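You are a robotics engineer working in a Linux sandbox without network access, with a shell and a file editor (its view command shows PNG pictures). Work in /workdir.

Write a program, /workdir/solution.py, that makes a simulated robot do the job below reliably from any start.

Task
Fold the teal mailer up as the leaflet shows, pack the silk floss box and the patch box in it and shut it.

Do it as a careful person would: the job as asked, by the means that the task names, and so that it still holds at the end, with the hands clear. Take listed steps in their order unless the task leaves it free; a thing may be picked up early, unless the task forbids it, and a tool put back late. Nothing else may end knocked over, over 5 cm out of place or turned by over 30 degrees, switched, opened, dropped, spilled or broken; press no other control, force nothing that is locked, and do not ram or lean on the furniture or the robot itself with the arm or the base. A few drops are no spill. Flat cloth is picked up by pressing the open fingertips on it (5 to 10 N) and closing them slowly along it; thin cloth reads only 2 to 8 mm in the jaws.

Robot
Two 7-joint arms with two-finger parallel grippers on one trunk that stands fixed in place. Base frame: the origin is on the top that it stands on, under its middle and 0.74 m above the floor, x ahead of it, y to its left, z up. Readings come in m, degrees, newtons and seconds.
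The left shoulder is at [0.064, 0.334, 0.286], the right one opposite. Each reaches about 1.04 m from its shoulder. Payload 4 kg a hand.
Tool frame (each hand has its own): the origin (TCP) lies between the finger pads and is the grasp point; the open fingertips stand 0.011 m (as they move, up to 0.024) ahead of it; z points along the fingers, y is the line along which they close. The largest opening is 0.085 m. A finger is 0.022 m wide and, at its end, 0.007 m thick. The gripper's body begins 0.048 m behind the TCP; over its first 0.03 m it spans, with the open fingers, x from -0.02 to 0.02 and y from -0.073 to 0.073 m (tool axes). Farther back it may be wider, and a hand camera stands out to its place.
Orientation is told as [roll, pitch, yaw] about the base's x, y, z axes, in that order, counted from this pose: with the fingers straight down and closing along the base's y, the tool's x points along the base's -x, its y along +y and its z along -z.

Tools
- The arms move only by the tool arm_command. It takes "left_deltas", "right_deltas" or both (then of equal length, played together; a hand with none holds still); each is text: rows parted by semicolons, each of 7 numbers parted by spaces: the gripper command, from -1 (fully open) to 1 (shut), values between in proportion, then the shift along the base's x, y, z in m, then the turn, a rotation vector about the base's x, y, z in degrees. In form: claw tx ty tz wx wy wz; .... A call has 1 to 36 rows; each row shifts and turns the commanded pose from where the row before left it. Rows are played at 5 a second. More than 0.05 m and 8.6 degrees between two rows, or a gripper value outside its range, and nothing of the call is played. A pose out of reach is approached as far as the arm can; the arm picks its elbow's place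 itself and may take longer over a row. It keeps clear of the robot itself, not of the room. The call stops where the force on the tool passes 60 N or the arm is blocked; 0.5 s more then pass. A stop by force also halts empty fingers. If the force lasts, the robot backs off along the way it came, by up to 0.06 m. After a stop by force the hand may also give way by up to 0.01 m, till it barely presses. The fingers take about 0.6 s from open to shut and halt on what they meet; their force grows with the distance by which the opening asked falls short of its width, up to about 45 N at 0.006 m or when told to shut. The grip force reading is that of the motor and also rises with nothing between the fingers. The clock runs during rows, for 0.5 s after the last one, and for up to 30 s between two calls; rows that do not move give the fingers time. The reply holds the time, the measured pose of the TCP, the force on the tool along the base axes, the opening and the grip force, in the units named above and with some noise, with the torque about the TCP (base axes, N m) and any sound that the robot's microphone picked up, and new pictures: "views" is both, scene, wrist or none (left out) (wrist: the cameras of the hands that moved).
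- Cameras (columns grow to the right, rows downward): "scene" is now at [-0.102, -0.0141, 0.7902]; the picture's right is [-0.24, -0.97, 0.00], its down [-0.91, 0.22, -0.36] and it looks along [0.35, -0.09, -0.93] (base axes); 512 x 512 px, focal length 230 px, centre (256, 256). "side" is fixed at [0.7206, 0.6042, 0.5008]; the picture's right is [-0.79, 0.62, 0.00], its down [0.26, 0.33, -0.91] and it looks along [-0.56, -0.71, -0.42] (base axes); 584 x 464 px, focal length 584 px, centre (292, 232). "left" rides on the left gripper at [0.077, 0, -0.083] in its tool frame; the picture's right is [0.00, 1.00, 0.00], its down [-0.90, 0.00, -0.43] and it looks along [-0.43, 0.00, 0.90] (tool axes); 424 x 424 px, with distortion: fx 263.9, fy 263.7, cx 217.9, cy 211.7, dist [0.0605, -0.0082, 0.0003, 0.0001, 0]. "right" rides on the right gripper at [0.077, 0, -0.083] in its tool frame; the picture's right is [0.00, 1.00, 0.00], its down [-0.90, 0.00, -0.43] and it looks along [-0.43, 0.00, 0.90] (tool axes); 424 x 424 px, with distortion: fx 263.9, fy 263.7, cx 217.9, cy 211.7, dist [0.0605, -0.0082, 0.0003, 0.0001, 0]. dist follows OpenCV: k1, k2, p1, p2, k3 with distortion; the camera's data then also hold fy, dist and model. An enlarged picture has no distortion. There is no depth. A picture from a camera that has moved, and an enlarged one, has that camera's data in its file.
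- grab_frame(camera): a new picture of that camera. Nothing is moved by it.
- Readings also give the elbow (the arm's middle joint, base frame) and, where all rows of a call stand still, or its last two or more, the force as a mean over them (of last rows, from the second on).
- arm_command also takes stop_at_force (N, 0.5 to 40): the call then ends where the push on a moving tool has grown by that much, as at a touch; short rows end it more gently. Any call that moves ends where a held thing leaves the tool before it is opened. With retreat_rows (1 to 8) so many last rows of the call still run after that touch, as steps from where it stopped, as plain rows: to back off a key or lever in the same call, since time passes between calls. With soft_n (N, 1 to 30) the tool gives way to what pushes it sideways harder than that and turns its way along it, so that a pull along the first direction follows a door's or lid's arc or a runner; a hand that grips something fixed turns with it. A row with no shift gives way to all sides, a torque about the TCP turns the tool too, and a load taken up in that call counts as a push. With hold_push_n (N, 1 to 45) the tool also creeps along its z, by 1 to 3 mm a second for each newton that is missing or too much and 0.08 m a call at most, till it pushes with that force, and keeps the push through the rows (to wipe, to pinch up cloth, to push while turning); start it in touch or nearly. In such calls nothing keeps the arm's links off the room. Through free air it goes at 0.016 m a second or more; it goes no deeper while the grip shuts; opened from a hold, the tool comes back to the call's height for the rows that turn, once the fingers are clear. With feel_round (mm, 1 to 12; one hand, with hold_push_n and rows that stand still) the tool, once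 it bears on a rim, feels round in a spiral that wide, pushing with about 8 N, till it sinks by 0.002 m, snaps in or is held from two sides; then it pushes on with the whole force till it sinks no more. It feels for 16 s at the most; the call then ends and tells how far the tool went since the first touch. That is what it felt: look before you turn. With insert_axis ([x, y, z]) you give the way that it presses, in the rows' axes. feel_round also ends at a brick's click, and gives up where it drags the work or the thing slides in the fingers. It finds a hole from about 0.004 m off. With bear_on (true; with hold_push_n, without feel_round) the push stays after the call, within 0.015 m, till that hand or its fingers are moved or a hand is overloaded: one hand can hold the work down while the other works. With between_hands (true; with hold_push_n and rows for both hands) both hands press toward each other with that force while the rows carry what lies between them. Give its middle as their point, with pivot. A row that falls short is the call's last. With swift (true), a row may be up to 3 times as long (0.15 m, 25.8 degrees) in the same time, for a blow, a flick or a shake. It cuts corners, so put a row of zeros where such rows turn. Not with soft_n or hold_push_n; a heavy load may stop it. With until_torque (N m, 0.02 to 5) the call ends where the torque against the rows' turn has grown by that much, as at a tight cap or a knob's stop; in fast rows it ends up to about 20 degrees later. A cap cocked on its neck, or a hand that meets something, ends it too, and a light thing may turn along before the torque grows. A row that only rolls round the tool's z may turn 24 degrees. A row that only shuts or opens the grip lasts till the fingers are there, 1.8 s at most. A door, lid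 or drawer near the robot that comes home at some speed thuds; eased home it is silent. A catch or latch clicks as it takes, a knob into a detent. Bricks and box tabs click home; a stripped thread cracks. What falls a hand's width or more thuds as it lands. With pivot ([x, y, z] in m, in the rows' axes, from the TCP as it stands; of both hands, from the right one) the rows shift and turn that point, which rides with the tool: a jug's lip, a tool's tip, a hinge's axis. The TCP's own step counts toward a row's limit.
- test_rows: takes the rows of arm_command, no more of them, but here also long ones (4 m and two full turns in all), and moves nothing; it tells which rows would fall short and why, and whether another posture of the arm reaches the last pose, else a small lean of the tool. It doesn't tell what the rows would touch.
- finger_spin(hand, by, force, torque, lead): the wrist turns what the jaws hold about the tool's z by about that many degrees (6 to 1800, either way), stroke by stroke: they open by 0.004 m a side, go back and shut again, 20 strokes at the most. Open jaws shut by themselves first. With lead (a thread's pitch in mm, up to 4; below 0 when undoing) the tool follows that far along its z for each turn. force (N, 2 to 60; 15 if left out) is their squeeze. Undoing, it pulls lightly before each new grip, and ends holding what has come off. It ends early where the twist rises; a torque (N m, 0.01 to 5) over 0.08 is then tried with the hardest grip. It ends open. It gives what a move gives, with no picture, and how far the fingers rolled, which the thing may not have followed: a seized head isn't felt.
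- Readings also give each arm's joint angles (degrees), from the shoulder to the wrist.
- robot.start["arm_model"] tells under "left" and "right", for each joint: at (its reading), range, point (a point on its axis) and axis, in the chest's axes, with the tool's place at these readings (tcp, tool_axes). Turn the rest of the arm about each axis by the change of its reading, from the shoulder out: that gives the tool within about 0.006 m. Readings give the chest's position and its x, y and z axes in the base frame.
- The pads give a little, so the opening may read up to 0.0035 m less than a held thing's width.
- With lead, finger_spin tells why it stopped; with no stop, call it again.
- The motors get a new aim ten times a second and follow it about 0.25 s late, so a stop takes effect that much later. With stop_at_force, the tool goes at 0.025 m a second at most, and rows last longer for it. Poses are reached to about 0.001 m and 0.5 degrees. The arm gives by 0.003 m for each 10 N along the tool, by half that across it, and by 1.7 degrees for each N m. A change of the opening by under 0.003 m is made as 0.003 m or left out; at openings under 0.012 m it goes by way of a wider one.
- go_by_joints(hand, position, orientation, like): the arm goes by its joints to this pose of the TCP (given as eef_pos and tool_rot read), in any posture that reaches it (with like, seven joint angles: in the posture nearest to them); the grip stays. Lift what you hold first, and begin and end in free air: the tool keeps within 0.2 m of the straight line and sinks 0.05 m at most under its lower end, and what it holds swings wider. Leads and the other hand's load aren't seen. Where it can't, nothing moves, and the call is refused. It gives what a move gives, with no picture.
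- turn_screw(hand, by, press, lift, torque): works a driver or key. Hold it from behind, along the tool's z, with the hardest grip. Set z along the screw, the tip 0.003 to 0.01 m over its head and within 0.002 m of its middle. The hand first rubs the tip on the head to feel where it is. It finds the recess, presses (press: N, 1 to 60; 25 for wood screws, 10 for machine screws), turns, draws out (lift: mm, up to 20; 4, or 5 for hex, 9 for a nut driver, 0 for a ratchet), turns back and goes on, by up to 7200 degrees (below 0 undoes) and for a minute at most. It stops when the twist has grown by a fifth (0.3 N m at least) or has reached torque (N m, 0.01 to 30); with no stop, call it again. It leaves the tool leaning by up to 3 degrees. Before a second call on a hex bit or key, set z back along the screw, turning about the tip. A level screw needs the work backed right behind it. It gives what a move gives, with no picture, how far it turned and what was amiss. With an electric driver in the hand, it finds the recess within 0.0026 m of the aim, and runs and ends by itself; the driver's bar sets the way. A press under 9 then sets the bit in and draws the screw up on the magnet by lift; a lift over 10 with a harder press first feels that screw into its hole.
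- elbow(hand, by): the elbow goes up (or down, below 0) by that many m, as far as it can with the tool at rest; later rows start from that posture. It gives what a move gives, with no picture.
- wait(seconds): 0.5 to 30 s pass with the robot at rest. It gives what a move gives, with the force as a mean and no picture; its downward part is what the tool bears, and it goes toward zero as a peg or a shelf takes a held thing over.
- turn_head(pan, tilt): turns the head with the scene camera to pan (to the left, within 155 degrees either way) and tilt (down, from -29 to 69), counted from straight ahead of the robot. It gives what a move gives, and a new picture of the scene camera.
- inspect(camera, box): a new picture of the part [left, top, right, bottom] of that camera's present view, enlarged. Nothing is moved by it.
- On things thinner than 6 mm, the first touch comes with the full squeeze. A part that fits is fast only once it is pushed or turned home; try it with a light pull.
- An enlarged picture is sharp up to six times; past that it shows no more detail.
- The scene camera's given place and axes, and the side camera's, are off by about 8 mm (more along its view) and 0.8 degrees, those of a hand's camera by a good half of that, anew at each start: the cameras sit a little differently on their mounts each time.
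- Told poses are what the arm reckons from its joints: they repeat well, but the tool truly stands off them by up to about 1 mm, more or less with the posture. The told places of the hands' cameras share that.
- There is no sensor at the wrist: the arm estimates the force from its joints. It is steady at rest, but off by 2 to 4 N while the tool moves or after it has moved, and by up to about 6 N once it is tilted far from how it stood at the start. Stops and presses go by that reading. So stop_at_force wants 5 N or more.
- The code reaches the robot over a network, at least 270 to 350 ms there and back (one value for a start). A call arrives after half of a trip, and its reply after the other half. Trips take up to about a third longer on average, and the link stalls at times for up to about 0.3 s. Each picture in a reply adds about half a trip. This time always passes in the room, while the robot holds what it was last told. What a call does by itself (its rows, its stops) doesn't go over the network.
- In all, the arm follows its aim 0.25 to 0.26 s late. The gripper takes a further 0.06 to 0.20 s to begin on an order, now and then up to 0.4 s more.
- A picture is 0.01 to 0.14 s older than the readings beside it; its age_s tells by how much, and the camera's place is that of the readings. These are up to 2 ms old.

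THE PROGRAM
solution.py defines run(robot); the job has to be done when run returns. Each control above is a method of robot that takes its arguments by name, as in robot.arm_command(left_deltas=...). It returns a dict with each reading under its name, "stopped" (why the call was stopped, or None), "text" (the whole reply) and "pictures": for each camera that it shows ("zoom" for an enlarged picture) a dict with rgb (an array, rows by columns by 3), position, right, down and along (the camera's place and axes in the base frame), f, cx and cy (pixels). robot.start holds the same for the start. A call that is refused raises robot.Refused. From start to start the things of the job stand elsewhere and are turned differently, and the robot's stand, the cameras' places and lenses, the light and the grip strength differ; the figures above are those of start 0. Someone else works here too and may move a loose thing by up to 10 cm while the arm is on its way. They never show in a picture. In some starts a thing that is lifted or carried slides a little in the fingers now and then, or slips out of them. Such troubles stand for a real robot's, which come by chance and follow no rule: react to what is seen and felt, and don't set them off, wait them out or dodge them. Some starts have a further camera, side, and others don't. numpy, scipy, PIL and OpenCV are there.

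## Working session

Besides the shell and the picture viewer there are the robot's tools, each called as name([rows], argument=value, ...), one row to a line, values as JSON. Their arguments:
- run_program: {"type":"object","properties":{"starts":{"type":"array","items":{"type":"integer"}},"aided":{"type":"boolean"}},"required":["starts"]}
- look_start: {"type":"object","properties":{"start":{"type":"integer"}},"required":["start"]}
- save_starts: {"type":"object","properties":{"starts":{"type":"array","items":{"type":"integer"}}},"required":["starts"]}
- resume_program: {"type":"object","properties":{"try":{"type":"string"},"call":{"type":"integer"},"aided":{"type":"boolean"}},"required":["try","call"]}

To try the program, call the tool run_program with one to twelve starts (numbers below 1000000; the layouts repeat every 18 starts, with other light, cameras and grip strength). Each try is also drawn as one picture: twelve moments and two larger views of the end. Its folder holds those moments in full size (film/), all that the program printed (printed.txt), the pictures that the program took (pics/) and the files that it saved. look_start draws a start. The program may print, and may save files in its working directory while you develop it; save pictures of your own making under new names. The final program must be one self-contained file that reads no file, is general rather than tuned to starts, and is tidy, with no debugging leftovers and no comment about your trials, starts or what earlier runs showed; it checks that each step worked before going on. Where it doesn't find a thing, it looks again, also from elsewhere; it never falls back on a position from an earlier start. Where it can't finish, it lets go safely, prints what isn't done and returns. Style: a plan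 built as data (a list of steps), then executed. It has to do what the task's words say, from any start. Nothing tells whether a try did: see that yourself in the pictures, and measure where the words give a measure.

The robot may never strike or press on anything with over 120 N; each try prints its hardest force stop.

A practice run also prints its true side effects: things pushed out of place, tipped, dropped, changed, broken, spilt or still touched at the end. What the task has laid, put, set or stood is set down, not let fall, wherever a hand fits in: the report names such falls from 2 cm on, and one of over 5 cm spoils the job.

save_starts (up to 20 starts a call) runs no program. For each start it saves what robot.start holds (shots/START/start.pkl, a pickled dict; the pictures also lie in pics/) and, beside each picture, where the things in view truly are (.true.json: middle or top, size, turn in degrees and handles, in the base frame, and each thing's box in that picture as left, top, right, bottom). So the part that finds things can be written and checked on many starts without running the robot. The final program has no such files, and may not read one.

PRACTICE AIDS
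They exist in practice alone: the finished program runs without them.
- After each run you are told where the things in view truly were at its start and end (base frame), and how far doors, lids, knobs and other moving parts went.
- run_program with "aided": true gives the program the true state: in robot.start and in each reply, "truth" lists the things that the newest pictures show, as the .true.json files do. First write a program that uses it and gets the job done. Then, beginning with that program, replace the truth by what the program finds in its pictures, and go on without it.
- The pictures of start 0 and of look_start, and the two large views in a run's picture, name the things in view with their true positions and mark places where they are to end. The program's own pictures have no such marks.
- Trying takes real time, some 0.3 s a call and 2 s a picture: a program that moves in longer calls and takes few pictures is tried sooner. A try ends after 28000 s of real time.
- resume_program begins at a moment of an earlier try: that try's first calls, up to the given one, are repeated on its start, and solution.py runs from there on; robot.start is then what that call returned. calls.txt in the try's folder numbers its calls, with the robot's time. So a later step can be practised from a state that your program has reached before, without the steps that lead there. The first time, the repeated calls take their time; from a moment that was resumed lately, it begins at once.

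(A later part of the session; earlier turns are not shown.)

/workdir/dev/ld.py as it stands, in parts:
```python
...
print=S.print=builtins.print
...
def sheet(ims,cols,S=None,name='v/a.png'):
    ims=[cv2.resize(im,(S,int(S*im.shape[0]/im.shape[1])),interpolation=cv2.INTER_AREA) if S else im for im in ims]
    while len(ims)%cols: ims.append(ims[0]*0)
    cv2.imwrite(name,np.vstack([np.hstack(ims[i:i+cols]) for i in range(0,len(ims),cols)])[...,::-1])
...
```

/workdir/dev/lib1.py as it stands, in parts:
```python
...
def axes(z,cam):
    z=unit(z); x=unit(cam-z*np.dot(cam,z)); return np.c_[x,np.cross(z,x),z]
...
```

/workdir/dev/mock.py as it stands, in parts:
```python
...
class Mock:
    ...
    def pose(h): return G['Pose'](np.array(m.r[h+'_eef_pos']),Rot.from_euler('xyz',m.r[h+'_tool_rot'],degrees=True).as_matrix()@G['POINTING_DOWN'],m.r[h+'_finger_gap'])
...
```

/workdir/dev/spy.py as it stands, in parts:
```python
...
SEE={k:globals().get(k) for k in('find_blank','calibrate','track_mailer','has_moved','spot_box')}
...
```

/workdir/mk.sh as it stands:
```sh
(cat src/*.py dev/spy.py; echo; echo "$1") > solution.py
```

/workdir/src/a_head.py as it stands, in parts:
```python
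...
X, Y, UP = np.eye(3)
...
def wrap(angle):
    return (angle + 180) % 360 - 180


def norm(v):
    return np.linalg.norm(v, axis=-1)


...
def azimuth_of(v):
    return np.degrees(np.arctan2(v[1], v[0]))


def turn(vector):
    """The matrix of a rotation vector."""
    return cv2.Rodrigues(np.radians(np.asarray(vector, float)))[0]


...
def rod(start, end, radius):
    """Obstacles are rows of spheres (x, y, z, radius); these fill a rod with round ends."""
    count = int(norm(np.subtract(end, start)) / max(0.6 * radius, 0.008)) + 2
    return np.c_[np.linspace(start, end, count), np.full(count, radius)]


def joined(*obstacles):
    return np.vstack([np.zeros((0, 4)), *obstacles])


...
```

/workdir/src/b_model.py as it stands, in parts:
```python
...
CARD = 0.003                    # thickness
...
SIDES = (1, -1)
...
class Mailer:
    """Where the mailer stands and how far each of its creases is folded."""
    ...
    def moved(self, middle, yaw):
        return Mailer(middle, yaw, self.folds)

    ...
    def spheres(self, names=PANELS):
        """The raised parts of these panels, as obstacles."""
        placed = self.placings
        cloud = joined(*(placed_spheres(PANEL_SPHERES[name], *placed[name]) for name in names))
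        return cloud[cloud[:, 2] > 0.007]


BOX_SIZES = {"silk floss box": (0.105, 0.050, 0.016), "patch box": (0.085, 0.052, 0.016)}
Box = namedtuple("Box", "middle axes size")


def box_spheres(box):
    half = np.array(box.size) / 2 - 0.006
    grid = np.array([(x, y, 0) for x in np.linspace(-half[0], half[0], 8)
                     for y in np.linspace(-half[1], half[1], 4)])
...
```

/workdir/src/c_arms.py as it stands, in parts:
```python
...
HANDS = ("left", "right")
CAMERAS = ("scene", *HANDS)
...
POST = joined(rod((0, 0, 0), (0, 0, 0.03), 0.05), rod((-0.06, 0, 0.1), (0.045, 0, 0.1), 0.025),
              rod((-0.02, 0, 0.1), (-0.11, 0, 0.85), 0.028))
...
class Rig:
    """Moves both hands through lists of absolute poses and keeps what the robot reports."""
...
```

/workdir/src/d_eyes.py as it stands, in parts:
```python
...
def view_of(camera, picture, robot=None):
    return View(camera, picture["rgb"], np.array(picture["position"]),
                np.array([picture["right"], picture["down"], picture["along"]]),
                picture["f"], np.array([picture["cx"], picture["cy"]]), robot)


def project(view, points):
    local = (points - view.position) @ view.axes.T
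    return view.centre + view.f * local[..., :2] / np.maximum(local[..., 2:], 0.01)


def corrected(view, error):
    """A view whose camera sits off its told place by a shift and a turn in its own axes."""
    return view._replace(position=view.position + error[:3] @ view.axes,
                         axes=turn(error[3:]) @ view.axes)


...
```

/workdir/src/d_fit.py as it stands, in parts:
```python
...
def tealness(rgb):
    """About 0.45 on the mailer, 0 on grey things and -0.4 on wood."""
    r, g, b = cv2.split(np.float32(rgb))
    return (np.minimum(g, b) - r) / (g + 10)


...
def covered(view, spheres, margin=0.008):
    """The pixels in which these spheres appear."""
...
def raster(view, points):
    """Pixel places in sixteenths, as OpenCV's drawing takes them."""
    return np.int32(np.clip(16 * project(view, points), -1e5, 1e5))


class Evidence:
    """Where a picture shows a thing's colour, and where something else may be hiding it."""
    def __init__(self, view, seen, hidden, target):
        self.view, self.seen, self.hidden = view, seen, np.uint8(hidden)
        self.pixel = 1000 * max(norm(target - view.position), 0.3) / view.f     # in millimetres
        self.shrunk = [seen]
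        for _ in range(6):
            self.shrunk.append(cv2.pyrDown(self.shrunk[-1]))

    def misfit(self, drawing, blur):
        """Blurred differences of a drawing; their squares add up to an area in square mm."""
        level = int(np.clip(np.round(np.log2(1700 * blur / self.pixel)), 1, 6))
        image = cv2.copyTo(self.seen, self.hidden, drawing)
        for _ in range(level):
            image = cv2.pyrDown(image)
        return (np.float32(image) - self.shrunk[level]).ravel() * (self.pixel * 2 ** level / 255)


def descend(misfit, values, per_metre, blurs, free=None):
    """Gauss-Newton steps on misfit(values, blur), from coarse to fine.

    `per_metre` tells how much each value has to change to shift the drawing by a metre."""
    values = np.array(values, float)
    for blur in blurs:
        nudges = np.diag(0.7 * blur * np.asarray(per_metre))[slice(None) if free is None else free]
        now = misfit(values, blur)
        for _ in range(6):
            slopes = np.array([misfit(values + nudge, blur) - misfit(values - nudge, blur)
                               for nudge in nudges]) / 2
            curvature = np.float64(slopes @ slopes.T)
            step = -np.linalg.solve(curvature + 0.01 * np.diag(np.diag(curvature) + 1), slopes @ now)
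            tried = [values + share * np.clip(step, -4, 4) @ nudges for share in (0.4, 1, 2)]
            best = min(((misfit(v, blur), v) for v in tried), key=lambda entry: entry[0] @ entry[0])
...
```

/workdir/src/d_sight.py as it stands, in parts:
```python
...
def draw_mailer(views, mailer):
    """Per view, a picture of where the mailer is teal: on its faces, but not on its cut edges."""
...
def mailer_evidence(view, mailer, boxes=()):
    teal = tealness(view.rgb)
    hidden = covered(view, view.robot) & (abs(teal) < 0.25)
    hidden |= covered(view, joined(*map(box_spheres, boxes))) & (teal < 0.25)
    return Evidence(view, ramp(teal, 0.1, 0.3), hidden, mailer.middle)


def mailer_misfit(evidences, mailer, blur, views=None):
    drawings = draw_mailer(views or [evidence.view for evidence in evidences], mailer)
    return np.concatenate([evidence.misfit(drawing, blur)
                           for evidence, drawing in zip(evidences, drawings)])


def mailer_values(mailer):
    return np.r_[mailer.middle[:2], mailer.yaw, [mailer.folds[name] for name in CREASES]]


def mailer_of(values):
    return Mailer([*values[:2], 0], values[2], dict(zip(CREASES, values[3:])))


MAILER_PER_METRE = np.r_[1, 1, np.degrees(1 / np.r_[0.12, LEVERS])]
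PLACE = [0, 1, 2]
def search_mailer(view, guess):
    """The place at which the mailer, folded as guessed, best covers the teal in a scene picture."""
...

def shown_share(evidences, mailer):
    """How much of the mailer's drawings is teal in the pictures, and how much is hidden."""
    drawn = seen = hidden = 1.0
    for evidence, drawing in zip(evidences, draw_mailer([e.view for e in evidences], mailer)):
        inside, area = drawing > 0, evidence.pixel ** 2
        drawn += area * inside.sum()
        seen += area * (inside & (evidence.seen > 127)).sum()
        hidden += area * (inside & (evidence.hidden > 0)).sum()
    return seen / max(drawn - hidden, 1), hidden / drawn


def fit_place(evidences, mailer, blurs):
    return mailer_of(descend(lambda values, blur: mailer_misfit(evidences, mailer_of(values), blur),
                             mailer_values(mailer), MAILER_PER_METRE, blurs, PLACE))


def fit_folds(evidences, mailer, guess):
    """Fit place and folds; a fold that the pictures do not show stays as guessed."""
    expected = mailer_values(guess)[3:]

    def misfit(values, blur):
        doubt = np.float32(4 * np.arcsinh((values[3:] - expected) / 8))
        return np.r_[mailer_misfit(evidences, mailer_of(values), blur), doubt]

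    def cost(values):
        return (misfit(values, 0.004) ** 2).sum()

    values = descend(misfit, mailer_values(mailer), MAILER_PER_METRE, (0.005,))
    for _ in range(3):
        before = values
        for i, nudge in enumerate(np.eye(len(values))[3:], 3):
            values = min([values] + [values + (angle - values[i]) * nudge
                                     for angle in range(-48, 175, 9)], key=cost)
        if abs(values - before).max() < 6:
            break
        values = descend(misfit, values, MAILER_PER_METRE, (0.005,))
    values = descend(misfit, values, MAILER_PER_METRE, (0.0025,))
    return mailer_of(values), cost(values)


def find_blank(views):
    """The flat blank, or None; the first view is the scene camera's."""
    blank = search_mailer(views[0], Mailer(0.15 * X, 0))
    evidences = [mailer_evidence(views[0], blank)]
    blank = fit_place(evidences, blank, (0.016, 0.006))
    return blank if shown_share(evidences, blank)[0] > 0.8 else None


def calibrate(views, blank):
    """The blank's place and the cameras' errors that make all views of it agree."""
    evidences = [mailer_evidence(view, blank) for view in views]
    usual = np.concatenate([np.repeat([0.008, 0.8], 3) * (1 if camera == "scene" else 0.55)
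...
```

```bash
cd /workdir && python3 - <<'EOF'
p='src/d_fit.py'; s=open(p).read()
s=s.replace("max(norm(target - view.position), 0.3)","max(norm(target - view.position), 0.15)")
s=s.replace('''        return (np.float32(image) - self.shrunk[level]).ravel() * (self.pixel * 2 ** level / 255)
''','''        return (np.float32(image) - self.shrunk[level]).ravel() * (self.pixel * 2 ** level / 255)


def misfit_of(evidences, drawings, blur):
    return np.concatenate([evidence.misfit(drawing, blur)
                           for evidence, drawing in zip(evidences, drawings)])


def borne_out(evidences, drawings):
    """The share of the drawings, where nothing hides them, that has the colour in the pictures."""
    seen = visible = 0.0
    for evidence, drawing in zip(evidences, drawings):
        inside = (drawing > 0) & (evidence.hidden == 0)
        visible += inside.sum() * evidence.pixel ** 2
        seen += (evidence.seen[inside] > 127).sum() * evidence.pixel ** 2
    return seen / (visible + 1)
''')
open(p,'w').write(s)
p='src/d_sight.py'; s=open(p).read()
a=s.index("def mailer_misfit"); b=s.index("def mailer_values"); s=s[:a]+s[b:]
a=s.index("def shown_share"); s=s[:a]+'''def fit_place(evidences, mailer, blurs):
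    views = [evidence.view for evidence in evidences]
    return mailer_of(descend(
        lambda values, blur: misfit_of(evidences, draw_mailer(views, mailer_of(values)), blur),
        mailer_values(mailer), MAILER_PER_METRE, blurs, PLACE))


def fit_folds(evidences, guess):
    """Fit place and folds; a fold that the pictures do not show stays as guessed."""
    views, expected = [evidence.view for evidence in evidences], mailer_values(guess)

    def misfit(values, blur):
        doubt = np.float32(4 * np.arcsinh((values - expected)[3:] / 8))
        return np.r_[misfit_of(evidences, draw_mailer(views, mailer_of(values)), blur), doubt]

    values = descend(misfit, expected, MAILER_PER_METRE, (0.005,))
    for _ in range(3):
        before = values
        for i, nudge in enumerate(np.eye(len(values))[3:], 3):
            values = min([values] + [values + (angle - values[i]) * nudge
                                     for angle in range(-48, 175, 9)],
                         key=lambda values: norm(misfit(values, 0.004)))
        if abs(values - before).max() < 6:
            break
        values = descend(misfit, values, MAILER_PER_METRE, (0.005,))
    return mailer_of(descend(misfit, values, MAILER_PER_METRE, (0.0025,)))


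def find_place(views, guess, boxes=()):
    """The mailer, folded as guessed, where the pictures show it near the guess; or None."""
    evidences = [mailer_evidence(view, guess, boxes) for view in views]
    mailer = fit_place(evidences, guess, (0.016, 0.005))
    return mailer if borne_out(evidences, draw_mailer(views, mailer)) > 0.85 else None


def track_mailer(views, guess, boxes):
    """The mailer's place and folds, or None if the pictures do not bear them out."""
    evidences = [mailer_evidence(view, guess, boxes) for view in views]
    mailer = fit_folds(evidences, fit_place(evidences, guess, (0.02, 0.008)))
    print('   borne',round(borne_out(evidences, draw_mailer(views, mailer)),3)) if borne_out(evidences, draw_mailer(views, mailer))<0.955 else 0 #DBG
    return mailer if borne_out(evidences, draw_mailer(views, mailer)) > 0.935 else None


def calibrate(views, blank):
    """The blank's place and the cameras' errors that make all views of it agree."""
    evidences = [mailer_evidence(view, blank) for view in views]
    usual = np.concatenate([np.repeat([0.008, 0.8], 3) * (1 if camera == "scene" else 0.55)
                            for camera in CAMERAS])

    def unpack(values):
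        return blank.moved([*values[:2], 0], values[2]), dict(zip(CAMERAS, values[3:].reshape(-1, 6)))

    def misfit(values, blur):
        mailer, errors = unpack(values)
        drawings = draw_mailer([corrected(view, errors[view.camera]) for view in views], mailer)
        return np.r_[misfit_of(evidences, drawings, blur), np.float32(3 * values[3:] / usual)]

    per_metre = np.r_[MAILER_PER_METRE[:3], np.tile([1, 1, 3, 120, 120, 400], len(CAMERAS))]
    return unpack(descend(misfit, np.r_[mailer_values(blank)[:3], 0 * usual], per_metre,
                          (0.012, 0.005, 0.002, 0.002)))


'''
open(p,'w').write(s)
p='src/b_model.py'; s=open(p).read()
s=s.replace('''        return cloud[cloud[:, 2] > 0.007]
''','''        return cloud[cloud[:, 2] > 0.007]

    def is_at(self, place, distance):
        return norm(self.middle - place.middle) + 0.0015 * abs(wrap(self.yaw - place.yaw)) < distance

    def holds(self, point):
        """Whether a point is well inside the walls, seen from above."""
        x, y, _ = self.axes.T @ (point - self.middle)
        return abs(x) < 0.04 and abs(y) < 0.028
''')
open(p,'w').write(s)
EOF
cat > src/d_things.py <<'EOF'
# ---------------------------------------------------------------- seeing the boxes and the table

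Table = namedtuple("Table", "outline furniture")


def colours(rgb):
    """Hue (0 is red, 1 yellow, -1 magenta) and saturation of warm colours, and where wood is."""
    r, g, b = cv2.split(np.float32(rgb))
    saturation = (r - np.minimum(g, b)) / (r + 10)
    hue = (g - b) / (abs(r - np.minimum(g, b)) + 3)
    return hue, saturation, (saturation > 0.2) & (saturation < 0.56) & (hue > 0.3) & (hue < 0.7)


def box_patches(name, rgb):
    """Outlines of the patches in a box's colour: pink, or yellower and fuller than the wood."""
    hue, saturation, wood = colours(rgb)
    if name == "patch box":
        mask = (hue < -0.17) & (saturation > 0.25)
    else:
        usual = [np.median(np.r_[values[wood], default])
                 for values, default in ((hue, 0.54), (saturation, 0.4))]
        mask = (hue > usual[0] + 0.085) & (saturation > usual[1] + 0.06)
    kernel = np.ones((3, 3))
    mask = cv2.morphologyEx(cv2.morphologyEx(np.uint8(mask), cv2.MORPH_CLOSE, kernel),
                            cv2.MORPH_OPEN, kernel)
    contours = cv2.findContours(mask, cv2.RETR_EXTERNAL, cv2.CHAIN_APPROX_SIMPLE)[0]
    return [cv2.convexHull(contour)[:, 0] for contour in contours if cv2.contourArea(contour) > 40]


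def on_level(view, pixels, height):
    """Where the rays through these pixels come down to a height."""
    rays = np.c_[(pixels - view.centre) / view.f, np.ones(len(pixels))] @ view.axes
    return view.position + rays * (height - view.position[2]) / np.minimum(rays[:, 2:], -0.01)


def box_guesses(name, view, mailer, support):
    """Where a box would lie, on the table or in the mailer, for each patch of about its size."""
    length, width, height = size = BOX_SIZES[name]
    for patch in box_patches(name, view.rgb):
        top = on_level(view, patch, support + height)
        if not mailer.holds(top.mean(0)):
            top = on_level(view, patch, height)
        (x, y), sides, angle = cv2.minAreaRect(np.float32(top[:, :2]))
        if 0.25 < np.prod(sides) / (length * width) < 2.5 and -0.1 < x < 0.6 and abs(y) < 0.9:
            yield Box(np.array([x, y, top[0, 2] - height / 2]),
                      turn((angle + 90 * (sides[0] < sides[1])) * UP), size)


def draw_box(views, box):
    corners = (list(itertools.product(SIDES, repeat=3)) * np.array(box.size) / 2) @ box.axes.T
    for view in views:
        ahead = (corners + box.middle - view.position) @ view.axes[2] > 0.03
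        outline = cv2.convexHull(raster(view, corners + box.middle))
        yield cv2.fillConvexPoly(np.zeros(view.rgb.shape[:2], np.uint8), outline,
                                 255 * int(ahead.all()), shift=4)


def fit_box(name, views, guess):
    """The box fitted to the pictures, and how well it and its colour overlap there."""
    evidences = []
    for view, drawing in zip(views, draw_box(views, guess)):
        seen, teal = np.zeros_like(drawing), tealness(view.rgb)
        for patch in box_patches(name, view.rgb):
            if (cv2.fillConvexPoly(np.zeros_like(drawing), patch, 255) & drawing).any():
                cv2.fillConvexPoly(seen, patch, 255)
        hidden = covered(view, view.robot) & (abs(teal) < 0.25)
        hidden |= cv2.dilate(np.uint8(teal > 0.25), np.ones((5, 5))) > 0
        evidences.append(Evidence(view, seen, hidden & (seen == 0), guess.middle))

    def box_of(values):
        return guess._replace(middle=np.r_[values[:2], guess.middle[2]], axes=turn(values[2] * UP))

    def misfit(values, blur):
        return misfit_of(evidences, draw_box(views, box_of(values)), blur)

    start = np.r_[guess.middle[:2], azimuth_of(guess.axes[:, 0])]
    values = min((descend(misfit, start + [0, 0, spin], [1, 1, 1400], (0.012, 0.004, 0.0015))
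                  for spin in (0, 90)), key=lambda values: norm(misfit(values, 0.0015)))
    area = sum(evidence.seen.sum() / 255 * evidence.pixel ** 2 for evidence in evidences)
    return box_of(values), 1 - norm(misfit(values, 0.0015)) ** 2 / area


def spot_box(name, views, mailer, support):
    """The box, if the pictures show at least half of it; `support` is the level in the mailer."""
    guesses = []
    for view in views:
        for guess in box_guesses(name, view, mailer, support):
            if all(norm(guess.middle - other.middle) > 0.03 for other in guesses):
                guesses.append(guess)
    fits = [fit_box(name, views, guess) for guess in guesses]
    print('   fits',name,[(b.middle[:2].round(3),round(o,2)) for b,o in fits]) if len(fits)!=1 or fits[0][1]<0.85 else 0 #DBG
    box, overlap = max(fits, key=lambda entry: entry[1], default=(None, 0))
    return box if overlap > 0.8 else None


def find_table(view):
    """The outline of the wooden top, and a wall that leans back wherever a thing stands ahead."""
    cell = 0.005
    xs, ys = np.arange(-0.3, 0.8, cell), np.arange(-1.1, 1.1, cell)
    pixels = np.float32(project(view, np.dstack([*np.meshgrid(xs, ys), np.zeros((len(ys), len(xs)))])))
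    grey = (abs(tealness(view.rgb)) < 0.15) & ~covered(view, view.robot, 0.015)
    wood, grey = (cv2.morphologyEx(cv2.remap(np.uint8(mask), pixels, None, cv2.INTER_NEAREST),
                                   cv2.MORPH_OPEN, np.ones((4, 4)))
                  for mask in (colours(view.rgb)[2], grey))
    parts = cv2.connectedComponents(wood)[1]
    near = np.isin(parts, parts[:, abs(xs - 0.15) < 0.1]) & (wood > 0)
    outline = cv2.convexHull(cv2.findNonZero(np.uint8(near)))
    top = cv2.erode(cv2.fillConvexPoly(np.zeros_like(wood), outline, 1), np.ones((9, 9)))
    taken = ((grey & top) * (xs > 0.27) > 0)[::4]
    feet = [(xs[row.argmax()], y) for y, row in zip(ys[::4], taken) if row.any()]
    return Table(np.float32(outline * cell + [xs[0], ys[0]]), joined(
        *(rod((x + 0.02, y, 0), (x + 0.115, y, 0.26), 0.022)[::2] for x, y in feet if x < 0.5)))


def is_on_table(table, point, margin):
    return cv2.pointPolygonTest(table.outline, tuple(point[:2]), True) > margin


EOF
sh mk.sh ""; cat > dev/a.py <<'EOF'
from ld import *
from mock import Mock
import time
ims=[]
for n in range(18):
    m=Mock(n); rig=Rig(m); robot=joined(POST[POST[:,2]<0.5],*(a.spheres(a.pose) for a in rig.arms.values()))
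    v=view_of('scene',m.start['pictures']['scene'],robot); T={t['name']:t for t in m.start['truth']}
    t=time.time(); tb=find_table(v); b=search_mailer(v,Mailer(0.15*X,0)); b=find_place([v],b); tm=T['teal mailer']
    out=[n,*(rig.arms[h].pose.p.round(2) for h in HANDS),'blank',b and ((b.middle-tm['centre'])[:2].round(3),round(wrap(b.yaw-tm['yaw'])))]
    im=v.rgb.copy()
    cv2.polylines(im,[np.int32(project(v,np.c_[tb.outline[:,0],np.zeros(len(tb.outline))]))],True,(255,0,0))
    for s in tb.furniture: cv2.circle(im,np.int32(project(v,s[:3])).tolist(),1,(255,0,255))
    for name in BOX_SIZES:
        x=SEE['spot_box'](name,[v],b or Mailer(X,0),CARD)
        out+=[name[0],x and ((x.middle-T[name]['centre'])[:2].round(3),round(wrap(2*(azimuth_of(x.axes[:,0])-T[name]['yaw']))/2)) if name in T else '-']
    print(*out,'%.1fs'%(time.time()-t)); ims.append(im[130:450])
sheet(ims,4,400)
EOF
python3 dev/a.py 2>&1 | sed 's/array//g; s/np.float..//g'
```

```text
0 [ 0.38 -0.01  0.28] [ 0.48 -0.51  0.3 ] blank (([-0.009,  0.004]), 1) s (([-0.007,  0.004]), 5) p (([-0.014, -0.002]), 1) 0.7s
   fits silk floss box []
1 [ 0.54 -0.06  0.29] [ 0.06 -0.68  0.32] blank (([ 0.001, -0.011]), 0) s None p (([ 0.003, -0.01 ]), 2) 0.5s
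2 [0.42 0.19 0.3 ] [ 0.49 -0.23  0.32] blank (([0.001, 0.005]), 0) s (([-0.001,  0.012]), 1) p (([-0.002, -0.003]), 4) 0.8s
   fits patch box []
3 [ 0.45 -0.08  0.34] [ 0.06 -0.8   0.23] blank (([0.001, 0.007]), 0) s (([-0.001,  0.01 ]), 1) p None 0.7s
4 [0.54 0.03 0.32] [ 0.51 -0.48  0.31] blank (([-0.004,  0.005]), 0) s (([-0.004,  0.003]), -2) p (([-0.001,  0.008]), -2) 1.0s
5 [0.06 0.68 0.34] [0.38 0.02 0.28] blank (([-0.004,  0.012]), -1) s (([-0.001,  0.027]), -4) p (([-0.005,  0.009]), -1) 1.3s
6 [0.43 0.46 0.27] [0.37 0.04 0.24] blank (([ 0.01 , -0.008]), 0) s (([ 0.011, -0.011]), -1) p (([ 0.002, -0.002]), -19) 1.0s
   fits patch box []
7 [ 0.37 -0.04  0.31] [ 0.06 -0.68  0.32] blank (([0.001, 0.008]), 0) s (([0.003, 0.009]), 1) p None 1.0s
8 [0.42 0.53 0.33] [0.38 0.02 0.27] blank (([-0.005, -0.001]), -1) s (([-0.002, -0.006]), 3) p (([-0.003,  0.004]), 0) 1.0s
9 [0.35 0.52 0.34] [0.45 0.08 0.3 ] blank (([-0.004,  0.018]), 0) s (([0.002, 0.014]), 1) p (([-0.001,  0.027]), 1) 1.1s
   fits silk floss box []
10 [ 0.54 -0.02  0.29] [ 0.06 -0.8   0.29] blank (([-0.008,  0.015]), 1) s None p (([-0.012,  0.012]), 2) 0.9s
11 [0.06 0.8  0.24] [0.38 0.02 0.24] blank (([-0.01 , -0.007]), 1) s (([-0.007, -0.002]), 2) p (([-0.006, -0.015]), -9) 1.2s
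12 [0.46 0.04 0.25] [ 0.42 -0.45  0.28] blank (([0.007, 0.006]), 0) s (([0.01 , 0.006]), -1) p (([0.008, 0.007]), 3) 0.9s
   fits patch box []
13 [0.45 0.58 0.32] [0.37 0.06 0.26] blank (([-0.005,  0.009]), 0) s (([-0.003,  0.008]), 1) p None 0.8s
14 [0.46 0.28 0.3 ] [ 0.44 -0.14  0.28] blank (([-0.001,  0.004]), 0) s (([-0.004,  0.004]), -1) p (([-0.   ,  0.002]), 0) 0.7s
15 [ 0.38 -0.02  0.25] [ 0.06 -0.8   0.28] blank (([0.006, 0.016]), 0) s (([0.007, 0.016]), 0) p (([0.014, 0.018]), -8) 0.7s
16 [0.44 0.51 0.31] [0.37 0.06 0.29] blank (([-0.002,  0.02 ]), 0) s (([-0.001,  0.024]), -1) p (([-0.004,  0.023]), 4) 0.5s
17 [ 0.38 -0.01  0.3 ] [ 0.43 -0.49  0.28] blank (([ 0.007, -0.012]), 0) s (([ 0.009, -0.01 ]), 1) p (([ 0.002, -0.019]), -10) 0.5s
```

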